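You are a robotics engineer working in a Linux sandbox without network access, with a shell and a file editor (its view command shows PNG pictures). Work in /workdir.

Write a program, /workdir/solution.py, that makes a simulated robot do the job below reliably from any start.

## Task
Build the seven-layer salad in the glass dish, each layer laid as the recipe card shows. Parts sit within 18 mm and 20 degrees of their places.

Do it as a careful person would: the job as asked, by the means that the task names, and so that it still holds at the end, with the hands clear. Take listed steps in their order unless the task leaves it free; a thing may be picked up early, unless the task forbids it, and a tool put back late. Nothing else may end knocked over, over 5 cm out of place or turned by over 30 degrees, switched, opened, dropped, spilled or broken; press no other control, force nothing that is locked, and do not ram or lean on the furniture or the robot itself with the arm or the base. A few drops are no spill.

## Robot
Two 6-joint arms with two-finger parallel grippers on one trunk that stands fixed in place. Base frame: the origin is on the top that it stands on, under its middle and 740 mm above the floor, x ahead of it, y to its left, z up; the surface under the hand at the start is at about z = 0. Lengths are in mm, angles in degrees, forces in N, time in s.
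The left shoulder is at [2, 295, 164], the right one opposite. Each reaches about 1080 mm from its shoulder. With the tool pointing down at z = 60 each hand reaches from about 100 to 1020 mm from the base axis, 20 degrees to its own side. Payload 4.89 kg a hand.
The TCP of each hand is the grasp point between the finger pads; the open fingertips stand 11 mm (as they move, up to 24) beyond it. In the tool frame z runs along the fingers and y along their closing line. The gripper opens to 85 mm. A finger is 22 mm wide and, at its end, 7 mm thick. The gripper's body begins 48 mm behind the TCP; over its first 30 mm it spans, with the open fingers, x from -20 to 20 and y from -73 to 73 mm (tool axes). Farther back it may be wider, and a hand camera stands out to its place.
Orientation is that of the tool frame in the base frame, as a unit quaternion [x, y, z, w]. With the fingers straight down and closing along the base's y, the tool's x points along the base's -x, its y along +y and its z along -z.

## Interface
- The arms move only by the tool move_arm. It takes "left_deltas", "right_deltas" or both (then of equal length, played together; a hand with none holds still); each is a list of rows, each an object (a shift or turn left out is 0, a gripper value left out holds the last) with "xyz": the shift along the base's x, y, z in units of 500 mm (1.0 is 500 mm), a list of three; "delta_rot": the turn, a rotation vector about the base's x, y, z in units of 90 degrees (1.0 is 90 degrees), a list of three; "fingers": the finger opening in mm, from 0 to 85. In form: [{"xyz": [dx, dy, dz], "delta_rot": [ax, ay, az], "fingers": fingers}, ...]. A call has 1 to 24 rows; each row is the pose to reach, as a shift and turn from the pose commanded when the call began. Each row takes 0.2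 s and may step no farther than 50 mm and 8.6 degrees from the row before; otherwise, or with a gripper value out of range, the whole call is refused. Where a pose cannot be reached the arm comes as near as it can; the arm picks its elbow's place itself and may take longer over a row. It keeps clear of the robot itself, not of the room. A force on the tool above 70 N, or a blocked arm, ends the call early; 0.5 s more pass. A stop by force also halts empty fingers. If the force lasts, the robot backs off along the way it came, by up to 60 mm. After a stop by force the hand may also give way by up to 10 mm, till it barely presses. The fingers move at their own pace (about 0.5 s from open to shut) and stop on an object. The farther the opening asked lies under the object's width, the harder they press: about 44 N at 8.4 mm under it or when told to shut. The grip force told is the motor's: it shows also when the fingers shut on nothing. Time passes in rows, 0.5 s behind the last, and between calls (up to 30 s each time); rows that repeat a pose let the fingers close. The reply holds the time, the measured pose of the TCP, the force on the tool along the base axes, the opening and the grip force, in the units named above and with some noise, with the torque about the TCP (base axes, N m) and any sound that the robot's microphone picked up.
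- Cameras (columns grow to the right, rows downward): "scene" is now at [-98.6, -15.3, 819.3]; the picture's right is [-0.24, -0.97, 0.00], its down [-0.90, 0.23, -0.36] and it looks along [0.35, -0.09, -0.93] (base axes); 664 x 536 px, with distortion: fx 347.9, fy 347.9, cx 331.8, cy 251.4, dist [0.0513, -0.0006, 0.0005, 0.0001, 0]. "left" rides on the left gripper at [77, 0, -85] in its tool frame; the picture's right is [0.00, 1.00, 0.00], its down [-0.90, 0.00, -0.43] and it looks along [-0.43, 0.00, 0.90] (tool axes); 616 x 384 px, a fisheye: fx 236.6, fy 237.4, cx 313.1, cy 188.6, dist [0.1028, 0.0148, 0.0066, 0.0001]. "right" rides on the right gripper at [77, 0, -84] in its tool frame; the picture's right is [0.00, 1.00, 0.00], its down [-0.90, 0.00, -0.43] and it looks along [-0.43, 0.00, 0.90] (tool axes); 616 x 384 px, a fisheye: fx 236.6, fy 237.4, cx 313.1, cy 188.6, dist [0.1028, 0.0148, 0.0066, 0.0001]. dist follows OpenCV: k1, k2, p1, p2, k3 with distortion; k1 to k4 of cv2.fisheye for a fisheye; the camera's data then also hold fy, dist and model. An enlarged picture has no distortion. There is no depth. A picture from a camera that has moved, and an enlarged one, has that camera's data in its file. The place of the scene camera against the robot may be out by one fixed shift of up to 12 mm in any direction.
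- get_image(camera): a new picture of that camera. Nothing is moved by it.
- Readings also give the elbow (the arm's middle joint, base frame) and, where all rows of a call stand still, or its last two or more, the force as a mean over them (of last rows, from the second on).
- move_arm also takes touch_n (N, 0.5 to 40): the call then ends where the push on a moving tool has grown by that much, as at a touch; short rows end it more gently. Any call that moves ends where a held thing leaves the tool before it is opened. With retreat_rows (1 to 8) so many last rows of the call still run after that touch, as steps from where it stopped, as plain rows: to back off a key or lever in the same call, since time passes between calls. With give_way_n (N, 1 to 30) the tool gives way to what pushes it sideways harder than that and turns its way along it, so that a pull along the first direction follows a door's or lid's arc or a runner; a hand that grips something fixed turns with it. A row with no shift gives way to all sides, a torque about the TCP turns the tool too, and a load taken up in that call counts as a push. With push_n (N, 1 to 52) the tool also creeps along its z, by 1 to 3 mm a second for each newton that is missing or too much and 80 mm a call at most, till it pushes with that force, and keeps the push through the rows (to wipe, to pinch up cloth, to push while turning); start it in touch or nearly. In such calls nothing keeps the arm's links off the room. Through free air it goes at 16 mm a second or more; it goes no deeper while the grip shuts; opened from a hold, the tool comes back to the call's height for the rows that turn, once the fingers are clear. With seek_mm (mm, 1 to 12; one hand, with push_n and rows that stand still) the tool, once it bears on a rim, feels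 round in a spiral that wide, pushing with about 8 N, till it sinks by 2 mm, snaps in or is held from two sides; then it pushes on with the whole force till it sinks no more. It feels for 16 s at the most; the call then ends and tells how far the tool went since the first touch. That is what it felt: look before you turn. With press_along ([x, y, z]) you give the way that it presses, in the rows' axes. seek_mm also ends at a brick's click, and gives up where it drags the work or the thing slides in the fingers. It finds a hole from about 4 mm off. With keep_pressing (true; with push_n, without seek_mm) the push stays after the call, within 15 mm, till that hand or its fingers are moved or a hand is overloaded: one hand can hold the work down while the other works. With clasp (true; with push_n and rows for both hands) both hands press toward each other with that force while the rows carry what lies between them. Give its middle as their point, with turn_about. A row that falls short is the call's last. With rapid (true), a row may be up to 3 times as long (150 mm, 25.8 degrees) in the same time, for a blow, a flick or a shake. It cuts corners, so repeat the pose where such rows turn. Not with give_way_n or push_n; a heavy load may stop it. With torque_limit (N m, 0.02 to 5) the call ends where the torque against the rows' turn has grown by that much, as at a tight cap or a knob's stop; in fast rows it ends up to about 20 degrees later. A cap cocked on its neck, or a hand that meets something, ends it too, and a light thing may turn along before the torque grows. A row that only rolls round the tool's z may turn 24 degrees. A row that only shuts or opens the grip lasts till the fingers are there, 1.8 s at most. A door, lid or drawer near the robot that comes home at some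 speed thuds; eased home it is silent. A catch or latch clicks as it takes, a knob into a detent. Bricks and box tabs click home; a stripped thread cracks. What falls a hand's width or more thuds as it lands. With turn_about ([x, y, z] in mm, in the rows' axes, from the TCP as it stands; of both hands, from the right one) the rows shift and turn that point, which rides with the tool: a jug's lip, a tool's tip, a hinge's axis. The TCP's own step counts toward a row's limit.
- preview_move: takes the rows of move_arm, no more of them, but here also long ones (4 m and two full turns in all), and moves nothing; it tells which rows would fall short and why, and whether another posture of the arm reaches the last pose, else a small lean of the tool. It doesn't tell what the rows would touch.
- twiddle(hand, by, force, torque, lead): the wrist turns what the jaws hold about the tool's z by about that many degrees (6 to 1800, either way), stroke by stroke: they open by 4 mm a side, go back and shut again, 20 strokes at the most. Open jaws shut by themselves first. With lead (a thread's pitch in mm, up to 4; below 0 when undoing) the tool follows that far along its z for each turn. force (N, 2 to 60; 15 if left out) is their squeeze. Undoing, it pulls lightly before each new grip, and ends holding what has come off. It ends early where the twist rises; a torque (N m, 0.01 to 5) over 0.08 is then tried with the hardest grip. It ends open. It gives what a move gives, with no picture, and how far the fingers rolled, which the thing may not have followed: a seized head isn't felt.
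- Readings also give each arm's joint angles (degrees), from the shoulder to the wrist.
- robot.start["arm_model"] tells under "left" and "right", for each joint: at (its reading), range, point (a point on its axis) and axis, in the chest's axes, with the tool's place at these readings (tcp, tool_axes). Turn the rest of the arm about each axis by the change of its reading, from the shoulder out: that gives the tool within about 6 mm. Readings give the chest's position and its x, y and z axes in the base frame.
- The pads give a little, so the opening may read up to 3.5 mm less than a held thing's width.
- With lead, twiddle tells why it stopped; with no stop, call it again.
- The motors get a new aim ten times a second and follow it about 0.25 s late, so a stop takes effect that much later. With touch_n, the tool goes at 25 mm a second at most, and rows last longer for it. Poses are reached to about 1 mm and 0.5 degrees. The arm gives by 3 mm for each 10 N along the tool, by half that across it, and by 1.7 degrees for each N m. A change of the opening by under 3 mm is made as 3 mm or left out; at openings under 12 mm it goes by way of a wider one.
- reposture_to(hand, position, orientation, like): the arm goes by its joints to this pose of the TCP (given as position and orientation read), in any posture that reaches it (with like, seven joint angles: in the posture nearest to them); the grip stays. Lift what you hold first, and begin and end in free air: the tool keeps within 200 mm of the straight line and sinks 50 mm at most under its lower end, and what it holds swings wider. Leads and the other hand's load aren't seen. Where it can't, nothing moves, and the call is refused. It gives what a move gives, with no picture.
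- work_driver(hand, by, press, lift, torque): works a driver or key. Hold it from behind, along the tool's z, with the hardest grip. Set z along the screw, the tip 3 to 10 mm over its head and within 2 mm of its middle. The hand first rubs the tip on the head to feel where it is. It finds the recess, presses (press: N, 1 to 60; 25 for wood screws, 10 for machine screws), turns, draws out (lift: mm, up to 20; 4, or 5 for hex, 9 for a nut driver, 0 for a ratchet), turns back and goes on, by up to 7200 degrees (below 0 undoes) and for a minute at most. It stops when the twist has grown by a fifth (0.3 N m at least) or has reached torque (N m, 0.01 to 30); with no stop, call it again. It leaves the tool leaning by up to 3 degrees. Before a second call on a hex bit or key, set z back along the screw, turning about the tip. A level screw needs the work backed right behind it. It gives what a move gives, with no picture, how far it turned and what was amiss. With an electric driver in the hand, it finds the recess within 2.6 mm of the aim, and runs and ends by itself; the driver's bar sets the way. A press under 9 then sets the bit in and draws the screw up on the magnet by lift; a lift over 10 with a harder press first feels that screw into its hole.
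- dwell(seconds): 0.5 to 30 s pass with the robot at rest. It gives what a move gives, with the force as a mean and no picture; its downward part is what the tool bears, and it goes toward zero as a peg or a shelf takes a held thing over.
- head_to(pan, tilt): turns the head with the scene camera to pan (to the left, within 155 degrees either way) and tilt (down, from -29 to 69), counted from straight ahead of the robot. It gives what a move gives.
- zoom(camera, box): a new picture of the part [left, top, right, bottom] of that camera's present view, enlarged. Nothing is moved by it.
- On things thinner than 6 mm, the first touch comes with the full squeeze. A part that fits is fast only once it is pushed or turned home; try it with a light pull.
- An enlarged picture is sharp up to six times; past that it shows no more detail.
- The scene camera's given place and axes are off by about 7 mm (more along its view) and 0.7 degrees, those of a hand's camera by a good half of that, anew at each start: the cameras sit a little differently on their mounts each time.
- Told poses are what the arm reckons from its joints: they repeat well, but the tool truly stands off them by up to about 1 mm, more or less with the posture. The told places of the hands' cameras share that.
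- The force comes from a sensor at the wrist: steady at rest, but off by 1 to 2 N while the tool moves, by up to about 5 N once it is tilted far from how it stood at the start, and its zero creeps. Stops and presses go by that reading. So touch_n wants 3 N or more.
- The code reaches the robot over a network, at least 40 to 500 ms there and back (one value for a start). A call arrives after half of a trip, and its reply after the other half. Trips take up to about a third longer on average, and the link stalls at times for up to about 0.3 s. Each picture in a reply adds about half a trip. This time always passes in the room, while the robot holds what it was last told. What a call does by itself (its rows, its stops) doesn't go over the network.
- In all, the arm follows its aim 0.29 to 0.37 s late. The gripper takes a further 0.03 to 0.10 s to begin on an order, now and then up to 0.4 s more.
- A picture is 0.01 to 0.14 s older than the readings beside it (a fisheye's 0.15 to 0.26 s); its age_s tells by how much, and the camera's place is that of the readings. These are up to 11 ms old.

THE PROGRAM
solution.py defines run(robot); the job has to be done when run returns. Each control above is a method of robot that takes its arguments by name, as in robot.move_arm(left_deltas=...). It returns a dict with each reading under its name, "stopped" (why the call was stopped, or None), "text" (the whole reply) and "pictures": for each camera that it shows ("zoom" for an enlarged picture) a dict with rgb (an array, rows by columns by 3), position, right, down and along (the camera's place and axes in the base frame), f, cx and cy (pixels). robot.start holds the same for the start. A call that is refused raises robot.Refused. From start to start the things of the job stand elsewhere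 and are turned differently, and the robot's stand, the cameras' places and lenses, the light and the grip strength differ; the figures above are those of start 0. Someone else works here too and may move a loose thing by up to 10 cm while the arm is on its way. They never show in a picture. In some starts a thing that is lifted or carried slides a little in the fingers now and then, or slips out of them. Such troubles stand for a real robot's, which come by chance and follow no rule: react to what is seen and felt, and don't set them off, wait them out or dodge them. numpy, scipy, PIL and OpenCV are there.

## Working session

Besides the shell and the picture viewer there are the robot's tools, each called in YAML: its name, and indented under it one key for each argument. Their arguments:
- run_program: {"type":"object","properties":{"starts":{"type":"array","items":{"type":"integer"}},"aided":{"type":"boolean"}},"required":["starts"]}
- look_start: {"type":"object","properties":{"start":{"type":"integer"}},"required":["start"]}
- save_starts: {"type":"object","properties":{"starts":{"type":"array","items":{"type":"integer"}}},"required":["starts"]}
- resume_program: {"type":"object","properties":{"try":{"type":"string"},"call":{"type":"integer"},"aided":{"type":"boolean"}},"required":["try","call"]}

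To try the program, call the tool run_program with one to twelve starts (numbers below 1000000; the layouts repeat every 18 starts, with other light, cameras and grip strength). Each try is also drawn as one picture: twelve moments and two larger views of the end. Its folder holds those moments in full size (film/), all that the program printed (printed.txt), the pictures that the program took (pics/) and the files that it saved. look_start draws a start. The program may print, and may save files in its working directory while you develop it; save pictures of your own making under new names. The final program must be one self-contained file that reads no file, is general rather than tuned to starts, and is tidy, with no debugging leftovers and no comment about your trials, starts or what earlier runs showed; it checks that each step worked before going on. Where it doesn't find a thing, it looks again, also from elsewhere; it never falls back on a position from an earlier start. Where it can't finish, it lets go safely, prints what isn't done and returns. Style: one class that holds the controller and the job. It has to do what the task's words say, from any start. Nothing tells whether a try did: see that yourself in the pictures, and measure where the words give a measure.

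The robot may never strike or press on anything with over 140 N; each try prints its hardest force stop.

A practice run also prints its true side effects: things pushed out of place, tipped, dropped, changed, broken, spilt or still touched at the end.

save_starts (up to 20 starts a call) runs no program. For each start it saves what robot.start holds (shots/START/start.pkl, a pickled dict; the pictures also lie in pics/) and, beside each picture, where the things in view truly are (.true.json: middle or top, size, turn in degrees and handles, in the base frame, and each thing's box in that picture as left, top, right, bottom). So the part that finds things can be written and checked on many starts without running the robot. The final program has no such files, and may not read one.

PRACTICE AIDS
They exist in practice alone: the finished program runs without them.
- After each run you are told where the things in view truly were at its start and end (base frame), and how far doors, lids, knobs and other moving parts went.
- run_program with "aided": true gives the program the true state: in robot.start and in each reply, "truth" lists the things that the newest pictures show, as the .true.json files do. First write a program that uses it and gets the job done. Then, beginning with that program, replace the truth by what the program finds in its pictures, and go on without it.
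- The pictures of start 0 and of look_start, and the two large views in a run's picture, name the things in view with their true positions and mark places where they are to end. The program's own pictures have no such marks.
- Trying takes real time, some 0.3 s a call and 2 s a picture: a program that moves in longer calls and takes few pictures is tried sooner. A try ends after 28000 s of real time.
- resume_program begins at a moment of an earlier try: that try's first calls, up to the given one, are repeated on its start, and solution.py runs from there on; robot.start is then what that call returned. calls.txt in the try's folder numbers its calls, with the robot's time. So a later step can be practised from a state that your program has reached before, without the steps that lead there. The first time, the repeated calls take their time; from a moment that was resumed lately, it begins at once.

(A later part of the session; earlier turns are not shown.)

```bash
cd /workdir; wc -l src/*.py; cat src/10_head.py
```

```text
  330 src/10_head.py
  234 src/20_vision.py
  804 src/30_job.py
 1368 total
"""Builds the seven-layer salad in the glass dish, as the recipe card shows it.

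A pose is (x, y, z, yaw, pitch, roll) in mm and degrees. A piece's x axis is its
long way. A hand's frame has z against the fingers, y along their closing line
and the camera on its -x side, so that a pose with no turn points straight down.
"""
from functools import cache
from itertools import product
from types import SimpleNamespace as Record

import cv2
import numpy as np
from scipy.optimize import least_squares
from scipy.spatial import ConvexHull
from scipy.spatial.transform import Rotation


# ------------------------------------------------------------------ geometry

def at(x=0.0, y=0.0, z=0.0, yaw=0.0, pitch=0.0, roll=0.0):
    return np.array([x, y, z, yaw, pitch, roll], float)


def frame(pose):
    """The 4 x 4 matrix of a pose."""
    matrix = np.eye(4)
    matrix[:3, :3] = Rotation.from_euler("ZYX", pose[3:], degrees=True).as_matrix()
    matrix[:3, 3] = pose[:3]
    return matrix


def pose_of(matrix):
    return np.r_[matrix[:3, 3], Rotation.from_matrix(matrix[:3, :3]).as_euler("ZYX", degrees=True)]


def carry(matrix, points):
    return np.asarray(points, float) @ matrix[:3, :3].T + matrix[:3, 3]


def compose(*poses):
    """Each pose taken in the frame of the one before."""
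    return pose_of(np.linalg.multi_dot([np.eye(4), *map(frame, poses)]))


def inverse(pose):
    return pose_of(np.linalg.inv(frame(pose)))


def upright(pose):
    return pose * (1, 1, 1, 1, 0, 0)


def wrap(angle, period=360):
    return (angle + period / 2) % period - period / 2


def tilt_of(pose):
    return np.degrees(np.arccos(np.clip(frame(pose)[2, 2], -1, 1)))


def apart(one, other):
    """The distance between two poses or points, seen from above."""
    return np.hypot(one[0] - other[0], one[1] - other[1])


def outside(one, other):
    """How far points lie outside of a corner, from how far they lie outside of each of its two faces."""
    return np.hypot(one.clip(0), other.clip(0)) + np.maximum(one, other).clip(max=0)


def path_through(way, step, turn):
    """Poses from the first of `way` through the others, at most `step` mm and `turn` degrees apart."""
    path = []
    for start, end in zip(way, way[1:]):
        yaw, pitch, roll = np.abs(end - start)[3:]
        count = np.ceil(max(np.linalg.norm((end - start)[:3]) / step, np.hypot(yaw + roll, pitch) / turn) - 0.02)
        path += list(np.linspace(start, end, int(count) + 1)[1:])
    return path or [way[-1]]


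def turns_along(start, path):
    """The rotation vectors from the start to each pose; they run on past a half turn."""
    turns, last = [], np.array([0.0, 0.0, 0.0, 1.0])
    for pose in path:
        quaternion = Rotation.from_matrix(frame(pose)[:3, :3] @ frame(start)[:3, :3].T).as_quat()
        last = quaternion * np.copysign(1, quaternion @ last)
        sine = np.linalg.norm(last[:3]) + 1e-12
        turns.append(last[:3] / sine * 2 * np.degrees(np.arctan2(sine, last[3])))
    return turns


def round_about(corners, marks):
    """The points at the shares `marks` of the way round a polygon."""
    ring = np.vstack([corners, corners[:1]]).astype(float)
    run = np.r_[0, np.cumsum(np.linalg.norm(np.diff(ring, axis=0), axis=1))]
    return np.c_[tuple(np.interp(marks * run[-1], run, column) for column in ring.T)]


def rounded(length, width, radius):
    """The corner points of a rectangle with rounded corners."""
    turns = np.radians([quarter * 90 + step * 15 for quarter in range(4) for step in range(7)])
    corners = np.repeat([[1, 1], [-1, 1], [-1, -1], [1, -1]], 7, axis=0)
    return corners * [length / 2 - radius, width / 2 - radius] + radius * np.c_[np.cos(turns), np.sin(turns)]


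def mirrored(quarter):
    """A whole outline from its first quarter."""
    half = np.vstack([quarter, np.array(quarter)[::-1] * [-1, 1]])
    return np.vstack([half, -half])


# ------------------------------------------------------- things and the recipe

def make_kind(name, corners, height, period, tilts, edges, cue, step, hue=(-9, 9), yellow=(-9, 9)):
    """Describes a kind of thing.

    corners: its outline from above, anticlockwise. period: the turn after which it looks the
    same (0 if round). tilts: how far its pitch and roll are likely to vary. edges: the heights
    over its middle of the edge that a camera sees on its far and on its near side. cue: the mix
    of redness, blueness and brightness that is higher on it than beside it, by `step` at a clear
    edge. hue, yellow: the ranges of its colour, against that of the table.
    """
    length, width = np.ptp(corners, axis=0)
    stretch = np.array([1, 3 if length > 5 * width else 1])  # the ends of a slender thing count for more
    before, outline, after = (round_about(corners * stretch, (np.arange(96) + share) / 96) / stretch
                              for share in (0.25, 0.5, 0.75))
    normals = (after - before)[:, ::-1] * [1, -1] / np.linalg.norm(after - before, axis=1, keepdims=True)
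    radius = ((length + width) / 2 - np.abs(corners).sum(axis=1).max()) / (2 - np.sqrt(2))
    face = np.vstack([np.c_[outline * share, np.full(96, edges[0])] for share in (0.25, 0.5, 0.75)])
    return Record(name=name, outline=outline, normals=normals, face=face, length=length, width=width, height=height,
                  radius=min(radius, width / 2), period=period, slack=at(20, 20, 10, 20 if period else 0, *tilts),
                  edges=edges, cue=np.float32(cue), step=step, hue=hue, yellow=yellow)


FLORET = [(30, -4), (29.8, 1.5), (27, 6), (27, 12.5), (23, 18), (17.5, 21), (12, 25.3), (5, 27.4), (-2, 26),
          (-12.5, 25.8), (-17.8, 21.3), (-19.5, 18), (-27.5, 12.5), (-29, 6), (-28.2, 1), (-30, -4),
          (-29.3, -9.5), (-23, -15), (-21.3, -20.8), (-17.5, -23), (-7.8, -19.3), (-7, -27), (6.4, -27.2),
          (7.2, -19.3), (17, -22.7), (22.5, -20), (25, -12.5)]
SLAB = mirrored([(72.2, 0), (70.3, 5), (70.2, 13), (64.5, 21.5), (60, 24.8), (51, 27), (33, 28.6), (0, 28)])
POD = [(x, y + 1.2 - 3 * (x / 35) ** 2) for x, y in mirrored([(35, 0), (33, 3), (28, 5.6), (18, 7.1), (0, 7.5)])]

LETTUCE = make_kind("lettuce", SLAB, 20, period=180, tilts=(8, 8), edges=(10, -7.5),
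                    cue=(-2, -1, 0), step=0.25, hue=(-0.42, -0.03), yellow=(0.1, 1.6))
CAULIFLOWER = make_kind("cauliflower", FLORET, 12, period=360, tilts=(8, 8), edges=(6, 6),
                        cue=(0.5, 0, 1), step=0.2, hue=(-0.2, 0.08), yellow=(-0.3, 0.8))
SHADED_CAULIFLOWER = make_kind("shaded cauliflower", FLORET, 12, period=360, tilts=(8, 8), edges=(6, -6),
                               cue=(1, 0.17, 0), step=0.06)
ONION = make_kind("onion", rounded(57, 57, 28.5), 9, period=0, tilts=(8, 8), edges=(4, -0.5),
                  cue=(1, 0.17, 0), step=0.2, hue=(0.03, 0.6), yellow=(-0.45, 0.28))
CELERY = make_kind("celery", rounded(132, 20.5, 1), 12, period=180, tilts=(5, 0), edges=(0, -4),
                   cue=(-2, -1, 0), step=0.25, hue=(-0.42, -0.12), yellow=(0.28, 1.6))
UPTURNED_CELERY = Record(**{**vars(CELERY), "edges": (6, 6)})
PEA = make_kind("pea pod", POD, 11, period=360, tilts=(5, 0), edges=(0, 0),
                cue=(-1, -0.1, 0), step=0.15, hue=(-1.2, -0.37), yellow=(0.3, 2.4))
CHEDDAR = make_kind("cheddar", rounded(120, 56, 1), 8, period=180, tilts=(8, 8), edges=(4, -4),
                    cue=(1.5, -1, 0), step=0.4, hue=(-0.03, 0.35), yellow=(0.3, 2.4))
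BACON = make_kind("bacon", rounded(124, 20.5, 1), 8, period=180, tilts=(5, 8), edges=(0, 0),
                  cue=(1, 0.4, 0), step=0.22, hue=(0.24, 1.3), yellow=(-0.1, 1.3))
DISH = make_kind("dish", rounded(182, 112, 19), 80, period=180, tilts=(0, 0), edges=(40, 40),
                 cue=(-2, 0, -1), step=0.1)
BOARD = make_kind("board", rounded(280, 230, 12), 12, period=180, tilts=(0, 0), edges=(6, 6),
                  cue=(-1, -0.17, 0), step=0.08, hue=(-0.3, -0.1), yellow=(-0.1, 0.4))
CARD = make_kind("card", rounded(305, 420, 1), 2, period=360, tilts=(2, 0), edges=(0, 0),
                 cue=(0, 0, 1), step=0.25, hue=(-0.12, 0.08), yellow=(-0.2, 0.4))

# The layers from the bottom up, with the poses of their pieces in the dish's frame.
RECIPE = [(LETTUCE, [at(z=-24)]),
          (CAULIFLOWER, [at(x=-36, z=-8), at(x=36, z=-8)]),
          (ONION, [at(x=-36, z=2.5), at(x=36, z=2.5)]),
          (CELERY, [at(y=-18, z=13), at(y=18, z=13)]),
          (PEA, [at(x=x, z=24.5, yaw=90) for x in (-42, 42, 0)]),
          (CHEDDAR, [at(z=34)]),
          (BACON, [at(y=-18, z=42), at(y=18, z=42)])]


def turn_off(kind, pose, slot):
    """How far a piece is turned from its slot; a pod does for its slot with either end ahead."""
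    return wrap(pose[3] - slot[3], 180 if kind is PEA else kind.period) if kind.period else 0


def without(things, *others):
    return [thing for thing in things if not any(thing is other for other in others)]


def shell(kind, pose, margin=0.0):
    """Points round a thing's top and bottom face, `margin` mm outside of it."""
    ring = kind.outline + margin * kind.normals
    return carry(frame(pose), np.vstack([np.c_[ring, np.full(96, side * kind.height / 2)] for side in (1, -1)]))


def distance(thing, points, wider=0):
    """How far the points lie outside of a thing, taken `wider` by some mm, or of the room under it."""
    kind, local = thing.kind, carry(np.linalg.inv(frame(thing.pose)), points)
    side = outside(*(np.abs(local[:, :2]) - [kind.length / 2, kind.width / 2] + kind.radius).T) - kind.radius
    top = local[:, 2] - kind.height / 2
    if kind is DISH:
        side -= 0.08 * top.clip(max=0)
        return np.minimum(outside(np.abs(side + 2.5) - 2.5 - wider, top), outside(side, top + 74))
    return outside(side - wider, top) - (15 if kind is CARD else 0)


def floor_under(points, things):
    """The height of the table, or of what lies on it, under each point."""
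    heights = np.zeros(len(points))
    for thing in things:
        matrix = frame(thing.pose)
        lid, normal = carry(matrix, (0, 0, -34 if thing.kind is DISH else thing.kind.height / 2)), matrix[:3, 2]
        top = lid[2] - (points[:, :2] - lid[:2]) @ normal[:2] / normal[2]
        heights = np.maximum(heights, top * (distance(thing, np.c_[points[:, :2], top - 0.5]) < 0))
    return heights


def dropped(kind, pose, things):
    """Where a piece comes to lie if it falls flat from `pose`."""
    flat = pose * (1, 1, 0, 1, 0, 0)
    return flat + at(z=np.percentile(floor_under(carry(frame(flat), kind.face), things), 70) + kind.height / 2)


def rests(kind, pose, things):
    """The poses in which a piece can rest about there, flat or leaning on an edge."""
    own = np.vstack([kind.outline * share for share in np.linspace(0.05, 0.98, 16)])
    under = carry(frame(pose), np.c_[own, np.full(len(own), -kind.height / 2)])
    floor = np.c_[under[:, :2] - pose[:2], floor_under(under, things)]
    facets = ConvexHull(np.vstack([floor, (0, 0, -99)]), qhull_options="QJ").equations
    facets = facets[facets[:, 2] > 0.7]
    planes = -facets[:, [0, 1, 3]] / facets[:, 2:3]
    weights = [(0, 0, 1), (3, 0, 1), (-3, 0, 1), (0, 3, 1), (0, -3, 1)]  # where its weight may bear
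    for slope_x, slope_y, height in np.unique(planes[(planes @ np.transpose(weights)).argmin(axis=0)].round(2), axis=0):
        x, y, z = frame(at(yaw=-pose[3]))[:3, :3] @ (-slope_x, -slope_y, 1)
        stretch = np.linalg.norm((x, y, z))
        tilts = np.degrees([np.arctan(x), -np.arcsin(y / stretch)])
        yield at(*pose[:2], height + stretch * kind.height / 2, pose[3], *tilts)


def clearance(points, things, wider=0):
    """How near the points come to the table or to one of the things, 30 mm at the most."""
    low, high = points.min(axis=0) - 30, points.max(axis=0) + 30
    near = [thing for thing in things if np.linalg.norm(thing.pose[:3] - thing.pose[:3].clip(low, high))
            < np.hypot(thing.kind.length, thing.kind.width) / 2 + thing.kind.height / 2]
    return min([30, points[:, 2].min()] + [distance(thing, points, wider).min() for thing in near])


# ----------------------------------------------------------------- the robot

SIDES = {"left": 1, "right": -1}
TOOL_AXES = np.diag([-1.0, 1.0, -1.0])  # the tool's axes in the hand's frame
CAMERA = np.array([-77.0, 0.0, 85.0])  # the camera's place in the hand's frame


def finger_reach(opening):
    """How far the fingertips stand beyond the TCP: they swing down as they close."""
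    return np.sqrt(57.5 ** 2 - (opening / 2 - 5.5) ** 2) - 33


@cache
def hand_parts(opening):
    """Points on the fingers' parts and the palm, then on the camera and the wrist, in the hand's frame."""
    def prism(back, front, corners, count):
        ring = np.vstack([corners, round_about(corners, np.arange(count) / count)])
        return np.vstack([np.c_[np.full(len(ring), x), ring] for x in np.linspace(back, front, 4)])

    tip, knuckle = np.array([opening / 2, -finger_reach(opening)]), (63 + opening / 14, 62 + opening / 4)
    finger = [prism(-11, 11, tip + [(0, 0), (7.5, 0), (7.5, 38), (0, 38)], 14),
              prism(-14, 14, tip + [(2, 38), (7, 19), (12, 24), (13, 37), (30, 49), (30, 57), (2, 52)], 18),
              prism(-20, 20, np.array([tip + (2, 44), tip + (31, 54), knuckle, (13, 82)]), 24)]
    box = np.array([(-1, 0), (1, 0), (1, 1), (-1, 1)])
    return [*finger, *(part * [1, -1, 1] for part in finger), prism(-30, 30, box * (43, 75) + (0, 57), 24),
            prism(-110, -40, box * (28, 55) + (0, 66), 20), prism(-48, 48, box * (48, 170) + (0, 130), 16)]


def hand_points(opening):
    return np.vstack(hand_parts(round(opening)))


def from_base(hand, point):
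    """The way from an arm's base axis to a point, seen from above."""
    return point[..., :2] - [60, 420 * SIDES[hand]]


def off_bases(points):
    """How near the points come to the axis of either arm's base."""
    return min(np.linalg.norm(from_base(hand, points), axis=-1).min() for hand in SIDES)


def heading(hand, pose):
    """The hand's yaw at which its last joint stands in the middle of its range."""
    x, y = from_base(hand, carry(frame(pose), (0, 0, 242)))
    return np.degrees(np.arctan2(y, x) + SIDES[hand] * np.arcsin(133 / max(np.hypot(x, y), 140)))


def off_shoulder(hand, pose, points):
    """How near points that ride with the hand come to the arm's shoulder, which swings round as it goes."""
    spots = carry(frame(pose), points)
    ahead, aside = (from_base(hand, spots) @ frame(at(yaw=heading(hand, pose)))[:2, :2]).T
    return outside(np.hypot(ahead, (164 - spots[:, 2]).clip(0)) - 65, np.abs(aside + 75 * SIDES[hand]) - 140).min()


def unwound(hand, pose):
    """The same pose with the yaw that the last joint allows."""
    middle = heading(hand, pose)
    return np.r_[pose[:3], middle + wrap(pose[3] - middle), pose[4:]]


def may_reach(hand, pose):
    """A rough test that spares the robot poses that are plainly out of reach."""
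    wrist = carry(frame(pose), (0, 0, 242))
    out = np.linalg.norm(from_base(hand, wrist))
    return (245 < out and np.hypot(out - 110, wrist[2] - 164) < 808 and off_bases(wrist) > 140
            and abs(wrap(pose[3] - heading(hand, pose))) < 168 and tilt_of(pose) < 55)


def wide_way(hand, start, goal):
    """The poses to go by to keep well away from the arms' bases."""
    return [unwound(hand, np.r_[400, pose[1], 230, pose[3:]]) for pose in (start, goal)]


def detour(hand, start, goal):
    """The wide way, if the straight one would bring the wrist too near an arm's base."""
    way = path_through([unwound(hand, start), unwound(hand, goal)], 40, 20)
    return [] if all(may_reach(hand, pose) for pose in way[:-1]) else wide_way(hand, start, goal)


def lift_from(hand, pose, load):
    """Where to lift a load to: straight up, or outward too if the shoulder is over it. None if it is in the way."""
    outward = from_base(hand, pose) / np.linalg.norm(from_base(hand, pose))
    for out in (0, 60, 120, 180):
        lifted = pose + at(*out * outward, max(40, 135 - pose[2]))
        if all(off_shoulder(hand, on_way, load) > 25 for on_way in np.linspace(pose + at(z=15), lifted, 7)):
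            return lifted
    return None
```

```bash
cd /workdir; sed -n 1,420p src/30_job.py
```

```text
# ------------------------------------------------------------------- the job

class SaladMaker:
    """One arm works while the other is swung back. A step that fails raises RuntimeError."""

    def __init__(self, robot):
        self.robot = robot
        self.readings = dict(robot.start)
        self.hand = None  # the hand that is out over the table
        self.whites = {}  # the tones of the table in each camera
        self.mounts = {}  # how each hand camera sits off its told place
        self.scene_shift = at()  # what the scene camera's places lack
        self.dish = Record(kind=DISH, pose=at(280, 0, 40, -45))  # the middle of the search, till it is found
        self.dish_lost = True
        self.card = None
        self.boards, self.loose = [], []
        self.laid = []  # the pieces that are in their places, in the dish's frame
        self.held = None  # the grip on the piece between the fingers, its pose in the hand's frame
        self.unchecked = None  # the piece that has left the fingers and has not been looked for yet
        self.stiffness = 5.0  # the grip's force for each mm that the fingers are kept from closing
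        self.searches = 0  # how many there have been since a piece was last taken

    # ---- moving

    def pose(self):
        turn = Rotation.from_quat(self.readings[f"{self.hand}_orientation"]).as_matrix() @ TOOL_AXES
        angles = Rotation.from_matrix(turn).as_euler("ZYX", degrees=True)
        return unwound(self.hand, np.r_[self.readings[f"{self.hand}_position"], angles])

    def opening(self):
        return self.readings[f"{self.hand}_width"]

    def rows(self, path, **more):
        """The poses of a path as the rows of a call for the working hand."""
        now = self.pose()
        return {f"{self.hand}_deltas": [
            {"xyz": ((pose - now)[:3] / 500).tolist(), "delta_rot": (turn / 90).tolist(), **more}
            for pose, turn in zip(path, turns_along(now, path))]}

    def move(self, *way, step=45, feel=False, **more):
        """Moves through the poses. With `feel` it ends at a touch, and tells whether it met none."""
        path = path_through([self.pose(), *(unwound(self.hand, pose) for pose in way)], step, 8.2)
        path.append(path[-1])
        guard = {"touch_n": 4} if feel else {}
        for part in (path[first:first + 21] for first in range(0, len(path), 21)):
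            self.readings.update(self.robot.move_arm(**self.rows(part, **more), **guard))
            self.check_load()
            if self.readings["stopped"]:
                if feel:
                    return False
                raise RuntimeError(self.readings["stopped"])
            if np.linalg.norm((self.pose() - part[-1])[:3]) > 8:
                raise RuntimeError(f"the {self.hand} arm fell short")
        return True

    def set_fingers(self, opening):
        rows = self.rows([self.pose()] * 2, fingers=float(np.clip(opening, 0, 85)))
        self.readings.update(self.robot.move_arm(**rows))

    def holds(self, kind):
        """Whether the fingers press on something; a low reading is taken a second time."""
        force, least = f"{self.hand}_finger_force", 0.8 if kind is CHEDDAR else 2
        if self.readings[force] < least:
            self.readings[force] = self.robot.dwell(seconds=0.5)[force]
        return self.readings[force] >= least

    def check_load(self):
        if self.held and not self.holds(self.held.kind):
            raise RuntimeError(f"the {self.give_up_load().kind.name} slipped out")

    def give_up_load(self):
        """Takes the held piece to lie under the hand from now on."""
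        piece = self.held.piece
        piece.pose = dropped(piece.kind, compose(self.pose(), self.held.pose), without(self.obstacles(), self.card))
        self.loose.append(piece)
        self.held, self.unchecked = None, piece
        return piece

    def obstacles(self, but=None):
        laid = [Record(kind=piece.kind, pose=compose(self.dish.pose, piece.pose)) for piece in self.laid]
        return without([self.dish, self.card, *self.boards, *self.loose, *laid], None, but)

    def reaches(self, *way):
        """Asks the robot whether the arm can go through these poses."""
        path = path_through([self.pose(), *(unwound(self.hand, pose) for pose in way)], 500, 60)
        return "every row is in reach" in self.robot.preview_move(**self.rows(path[:24]))["text"]

    def route(self, goal, *beyond):
        """A free way to the goal that the arm can go and then go on from, or None."""
        start, goal, things = self.pose(), unwound(self.hand, goal), self.obstacles()
        load = [shell(self.held.kind, self.held.pose - at(z=sag)) for sag in (0, 25) if self.held]  # it may hang askew
        points = np.vstack([hand_points(self.opening()), *load])

        def leeway(poses):
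            return np.min([(clearance(carry(frame(pose), points), things),
                            off_shoulder(self.hand, pose, load[0]) if load else np.inf) for pose in poses], axis=0)

        needed = np.minimum((15, 40), leeway([start, goal]) - 2)
        over_start, over_goal = (pose + at(z=max(0, 160 - pose[2])) for pose in (start, goal))
        by_the_hub = [np.r_[280, 0, 230, pose[3:]] for pose in (start, goal)]
        for way in ([goal], [over_start, *detour(self.hand, over_start, over_goal), over_goal, goal],
                    [over_start, *by_the_hub, over_goal, goal], [*wide_way(self.hand, start, goal), over_goal, goal]):
            if all(leeway(path_through([start, *way], 20, 10)) >= needed) and self.reaches(*way, *beyond):
                return way
        return None

    def travel(self, goal, **more):
        way = self.route(goal)
        if way is None:
            raise RuntimeError(f"the {self.hand} hand has no free way")
        self.move(*way, **more)

    def way_back(self):
        """The poses from the table's front to behind the arm's base."""
        side = SIDES[self.hand]
        return [at(x, y * side, 300, yaw * side) for x, y, yaw in ((200, 170, -45), (0, 160, -85), (-420, 260, -145))]

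    def park(self):
        """Swings the working arm back, out of the other's way and the scene camera's view."""
        if self.hand:
            gate, *behind = self.way_back()
            self.move(*(self.route(gate) or [self.pose() + at(z=100), gate]), *behind)
            self.hand = None

    def use(self, hand):
        if hand != self.hand:
            self.park()
            self.hand = hand
            self.move(*self.way_back()[1::-1], fingers=85.0)

    def clear_table(self):
        """Takes both hands from where they start to behind their bases."""
        for hand, side in SIDES.items():
            self.hand = hand
            self.move(self.pose() + at(z=max(0, 330 - self.pose()[2])), at(380, 280 * side, 330, -15 * side))
        for hand in SIDES:
            self.hand = hand
            self.move(*self.way_back())
        self.hand = None

    # ---- seeing

    def balance(self, camera, views):
        """Takes the table's colour out of the views; it is measured the first time."""
        if camera not in self.whites:
            ground = np.array(list(product(range(0, 600, 10), range(-500, 500, 10), [0])))
            for thing in self.obstacles():
                ground = ground[distance(thing, ground) > 25]
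            seen = [(view, project(view, ground)[0]) for view in views]
            shades = np.vstack([sample(view.tones, pixels[None])[0][in_sight(view, pixels)] for view, pixels in seen])
            lit = shades[shades[:, 2] >= np.percentile(shades[:, 2], 60)]
            self.whites[camera] = np.median(lit, axis=0) * np.float32([1, 1, 0])
        for view in views:
            view.tones -= self.whites[camera]

    def picture(self):
        """The working hand's view, less what its own fingers hide."""
        view = view_of(self.robot.get_image(camera=self.hand)["pictures"][self.hand])
        view.place = view.place @ self.mounts.get(self.hand, np.eye(4))
        for part in hand_parts(round(self.opening()))[:-2]:
            hide(view, carry(frame(self.pose()), part))
        return view

    def look(self):
        view = self.picture()
        self.balance(self.hand, [view])
        return view

    def overview(self):
        """The table from above, joined from enlarged pictures of the scene camera."""
        self.park()
        views = [view_of(self.robot.get_image(camera="scene")["pictures"]["scene"])]
        for spot in product((100, 370), (-350, 0, 350), [0]):
            middle, scale = project(views[0], spot)
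            corners = (middle + np.outer([-200, 200], [scale, scale])).clip(0, views[0].clear.shape[::-1])
            reply = self.robot.zoom(camera="scene", box=corners.astype(int).ravel().tolist())
            views.append(view_of(reply["pictures"]["zoom"]))
        view = merge(views)
        self.balance("scene", [view])
        return view

    def pick_out(self, kind, view, guess, radius, count=1, swing=180):
        """Finds things in an overview and hides them there; they are taken to lie as high as the guess."""
        things, eye = detect(kind, view, guess, radius, count, swing), view.place[:3, 3]
        for thing in things:
            hide(view, shell(kind, thing.pose, 3))
            thing.pose[:3] += (thing.pose[:3] - eye) * (guess[2] - thing.pose[2]) / (thing.pose[2] - eye[2])
            thing.pose += self.scene_shift
        return things

    def survey(self):
        """Finds the card, the boards, the dish and the pieces that are not laid yet."""
        view = self.overview()
        self.card, = self.pick_out(CARD, view, at(560, 0, 133, pitch=-60), 250, swing=25) or [self.card]
        beside_boards = copied(view)
        self.boards = self.pick_out(BOARD, beside_boards, at(250, 0, 6), 560, count=2)
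        for dish in self.pick_out(DISH, beside_boards, at(280, 0, 40), 320):
            self.dish.pose, self.dish_lost = self.same_way(dish.pose), False
            hide(view, shell(DISH, self.dish.pose - self.scene_shift, -6))
        strays = [piece for piece in self.loose if self.in_dish(piece)]
        known, self.loose = self.loose, list(strays)
        for kind, slots in RECIPE:
            count = len(slots) - sum(piece.kind is kind for piece in self.laid + strays)
            for piece in self.pick_out(kind, view, at(250, 0, 9 + kind.height / 2), 640, count) if count > 0 else []:
                same = [old for old in known if old.kind is kind and apart(old.pose, piece.pose) < 30]
                piece.setbacks, piece.upturned = same[0].setbacks if same else [], False
                self.loose.append(piece)

    def sweep(self, kind):
        """Goes over the table with the hands' cameras till the dish or a piece of the kind shows."""
        for hand, side in SIDES.items():
            self.use(hand)
            for x, y in ((120, 100), (400, 120), (400, 420), (300, 640)):
                if not self.stand(at(x + out, y * side, 270, yaw) for out in (0, 60) for yaw in (0, -45 * side)):
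                    continue
                view = self.look()
                piece = Record(kind=kind, pose=at(x, y * side, 9 + kind.height / 2), setbacks=[], upturned=False)
                if kind is DISH:
                    for dish in detect(DISH, self.beside_boards(view), at(x, y * side, 40), 260):
                        if dish.score > 0.55 and abs(dish.pose[2] - 40) < 12:
                            self.dish.pose, self.dish_lost = self.same_way(dish.pose), False
                            return
                elif self.refine(piece, [view], 260) and not self.in_dish(piece):
                    self.loose.append(piece)
                    return

    def search_for(self, kind):
        """Searches with the scene camera and with the hands' cameras by turns."""
        self.searches += 1
        if self.searches % 2:
            self.survey()
        else:
            self.sweep(kind)

    def same_way(self, pose):
        """A pose of the dish, upright on the table and with the same end ahead as it was known."""
        known = self.dish.pose[3]
        return at(*pose[:2], DISH.height / 2, known + wrap(pose[3] - known, 180))

    def in_dish(self, piece):
        x, y, _ = np.abs(carry(np.linalg.inv(frame(self.dish.pose)), piece.pose[:3]))
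        return x < DISH.length / 2 and y < DISH.width / 2

    def stand(self, poses):
        """Goes to the first of the poses that is free and in reach; tells whether there was one."""
        points, things = hand_points(self.opening()), self.obstacles()
        free = (pose for pose in poses
                if may_reach(self.hand, pose) and clearance(carry(frame(pose), points), things) > 18)
        refused = []
        for pose in free:
            if all(np.linalg.norm(pose - other) > 45 for other in refused):
                way = self.route(pose)
                if way:
                    return self.move(*way)
                refused.append(pose)
                if len(refused) > 9:
                    break
        return False

    def look_at(self, thing, aside=0, height=135):
        """A view of the whole thing from above, the camera about `aside` along the thing's y."""
        spots = np.array(list(product(range(-125, 126, 25), range(-125, 126, 25), (height, height + 45))), float)
        outline = shell(thing.kind, at(z=thing.pose[2]))[:96:4]
        options = []
        for turn in range(0, 360, 45):
            axes = frame(at(yaw=turn))[:3, :3]
            eyes = spots + axes @ CAMERA
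            ahead, across, down = ((outline - eyes[:, None]) @ axes * (1, 1, -1)).transpose(2, 0, 1)
            lost = ((ahead < -0.25 * down) | (ahead > 0.78 * down) | (np.abs(across) > down)).mean(axis=1)
            swing = abs(unwound(self.hand, at(*thing.pose[:2], height, thing.pose[3] + turn))[3] - self.pose()[3])
            costs = (900 * lost + 2 * np.abs(eyes[:, 1] - aside) + 150 * np.abs((ahead / down).mean(axis=1) - 0.27)
                     + spots[:, 2] + swing / 3 + 40 * (turn % 180 > 0))
            options += [(cost, *spot, turn) for cost, spot, share in zip(costs, spots, lost) if share < 0.3]
        ground = thing.pose * (1, 1, 0, 1, 0, 0)
        if not self.stand(compose(ground, at(*option[1:])) for option in sorted(options)):
            raise RuntimeError(f"the {self.hand} hand cannot get a view of the {thing.kind.name}")
        return self.look()

    def calibrate(self):
        """Finds the dish and the true place of the hand's camera from views on four sides."""
        side, views = SIDES[self.hand], []
        for yaw, pitch, roll in ((45, 0, 0), (-15, 15, 0), (-75, 0, 15), (-135, -15, 0)):
            aim = at(*self.dish.pose[:2], 60, yaw * side, pitch, roll)
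            choices = product((120, 170), (0, 20, -20))
            if self.stand(compose(aim + at(yaw=turn), at(x=15, z=rise)) for rise, turn in choices):
                views.append(self.picture())
        if len(views) < 3:
            raise RuntimeError(f"the {self.hand} hand cannot get round the dish")
        self.balance(self.hand, views)
        found = [self.same_way(dish.pose) for view in views for dish in detect(DISH, view, self.dish.pose, 130, 1, 40)]
        told, pose = views[0].place, np.median(found or [self.dish.pose], axis=0)
        pose = fit(DISH, pose, views, at(20, 20, yaw=10), (8, 5, 3, 2, 1.5), at(4, 4, 4, 0.5, 0.5, 0.5))
        if np.median([support(DISH, pose, view) for view in views]) < 0.5:
            self.dish_lost = True
            raise RuntimeError("the dish is not where it was seen")
        if not self.mounts and apart(pose, self.dish.pose) < 50:
            self.scene_shift = at(*(pose - self.dish.pose)[:2])
            for thing in self.obstacles():
                thing.pose = thing.pose + self.scene_shift
        self.mounts[self.hand] = np.linalg.inv(told) @ views[0].place
        self.dish.pose = pose

    def beside_boards(self, view):
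        """The view without the boards, whose corners look much like the dish's."""
        view = copied(view)
        for board in self.boards:
            hide(view, shell(BOARD, board.pose, 5))
        return view

    def track_dish(self, view):
        """Brings the dish's pose up to date; tells whether the view shows it clearly."""
        pose, nudged = self.dish.pose, fit(DISH, self.dish.pose, [view], at(20, 20, yaw=10), (4, 3, 2))
        score = support(DISH, pose, view, 2.5)
        if support(DISH, nudged, view) > score + 0.06:
            score, pose = support(DISH, nudged, view), nudged
        if score < 0.75:
            for moved in detect(DISH, self.beside_boards(view), pose, 120, swing=45):
                if moved.score > score + 0.15:
                    score, pose = moved.score, self.same_way(moved.pose)
        if score >= 0.63:
            self.dish.pose = pose
        return score >= 0.63

    def find_dish(self, turned):
        """A view of the dish's rim, from aside if a wide piece hides it; the hand is turned as in `turned`."""
        spots = [(0, 105), (0, 155), (80, 120), (-80, 120), (0, 205), (100, 220), (-100, 220), (0, 255)]
        wide = self.held and self.held.kind.length > 100 and self.held.kind.width > 50
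        for aside, rise in spots[2 if wide else 0:]:
            known = self.dish.pose
            aim = compose(np.r_[known[:2], 80, turned[3:]], at(37, aside, rise))
            view = self.look() if self.stand([aim]) else self.look_at(self.dish, aside, rise + 85)
            if self.held:
                self.track_held(view)
            if self.track_dish(view) and apart(known, self.dish.pose) < 15:
                return view
        self.dish_lost = True
        raise RuntimeError("the dish is not where it was seen")

    def track_held(self, view):
        """Brings the pose of the held piece up to date and hides it in the view; tells how well it shows."""
        kind = SHADED_CAULIFLOWER if self.held.kind is CAULIFLOWER else self.held.kind
        hand, own, known = frame(self.pose()), copied(view), self.held.pose
        own.place = np.linalg.inv(hand) @ view.place
        slack, ends = at(8, 1, yaw=10 * (kind is SHADED_CAULIFLOWER)), np.abs(kind.normals[:, 0]) > 0.7

        def merit(pose, band=1.5):
            shown = edge_share(kind, pose, own, band) + edge_share(kind, pose, own, band, ends)
            return shown / 2 - 0.01 * apart(pose, known)

        best = max((fit(kind, known + at(x=shift), [own], slack, (7, 4, 2.5)) for shift in (0, -8, 8)), key=merit)
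        if merit(best) > max(0.5, merit(known, 2.5) + 0.12):
            self.held.pose = best
        hide(view, carry(hand, shell(kind, self.held.pose, 3.5)))
        return max(merit(best), merit(known, 2.5))

    def masked(self, view, piece):
        """The view without the things that could be taken for the piece."""
        view = copied(view)
        for thing in without(self.obstacles(but=piece), self.dish, *self.boards):
            below = thing.kind is not piece.kind and self.in_dish(thing) and self.in_dish(piece)
            same = apart(thing.pose, piece.pose) < 15 and not self.in_dish(thing)
            if not (below or same):
                hide(view, shell(thing.kind, thing.pose))
        return view

    def refine(self, piece, views, radius=0):
        """Fits a piece to the views, and tells whether they show it.

        It is looked for at its last place and, unless it shows clearly there, up to `radius` away.
        """
        kind, views = piece.kind, [self.masked(view, piece) for view in views]
        found = detect(kind, views[-1], upright(piece.pose), 22, swing=180 if kind is CAULIFLOWER else 20)
        score = max([0.38] + [near.score for near in found])
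        if radius and score < 0.75:
            farther = detect(kind, views[-1], upright(piece.pose), radius)
            found = [far for far in farther if far.score > score + 0.12] or found
        if not found:
            return False

        def merit(pose, band=1.0):
            return np.mean([support(kind, pose, view, band) for view in views])

        def freed(pose):
            return fit(kind, pose, views, kind.slack * [1, 1, 1, 1, 2, 2], (8, 5, 3, 2, 1.5))

        turns = range(0, 360, 180 if kind is PEA else 20 if kind is CAULIFLOWER else 360)
        free = max((freed(found[0].pose + at(yaw=turn)) for turn in turns), key=lambda pose: merit(pose, 0.7))
        piece.upturned = kind is CELERY and max(groove(free, view) for view in views) > 0.17
        if piece.upturned:
            kind = UPTURNED_CELERY
            free = freed(free - at(z=6))
        if min(support(kind, free, view) for view in views) < SEEN:
            return False
        lower = [thing for thing in without(self.obstacles(but=piece), self.card) if thing.kind.width > 100
                 or thing.pose[2] < free[2] - 6 or self.in_dish(thing) and thing.kind is not piece.kind]
        borne = max((fit(kind, pose, views, kind.slack * (1, 1, 0, 1, 0, 0)) for pose in rests(kind, free, lower)),
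                    key=merit)
        piece.pose = free if free[2] > 0 and merit(free, 2.2) > merit(borne, 2.2) + 0.17 else borne
        return True

    def inspect(self, piece):
        """Measures a piece and what lies round it from two sides; tells whether it is there."""
        views = [self.look_at(piece, -55)]
        if not self.refine(piece, views, 130):
            return False
        views.append(self.look_at(piece, 55))
        for board in self.boards:
            if distance(board, piece.pose[None, :3])[0] < 120:
                board.pose = fit(BOARD, board.pose, views, at(8, 8, yaw=1.5), (12, 8, 4, 2))
        for other in self.loose:
            if other is not piece and distance(other, piece.pose[None, :3])[0] < 80:
                self.refine(other, views)
        if not self.refine(piece, views):
            raise RuntimeError(f"the two views of the {piece.kind.name} do not agree")
        return True

    # ---- taking and laying
```

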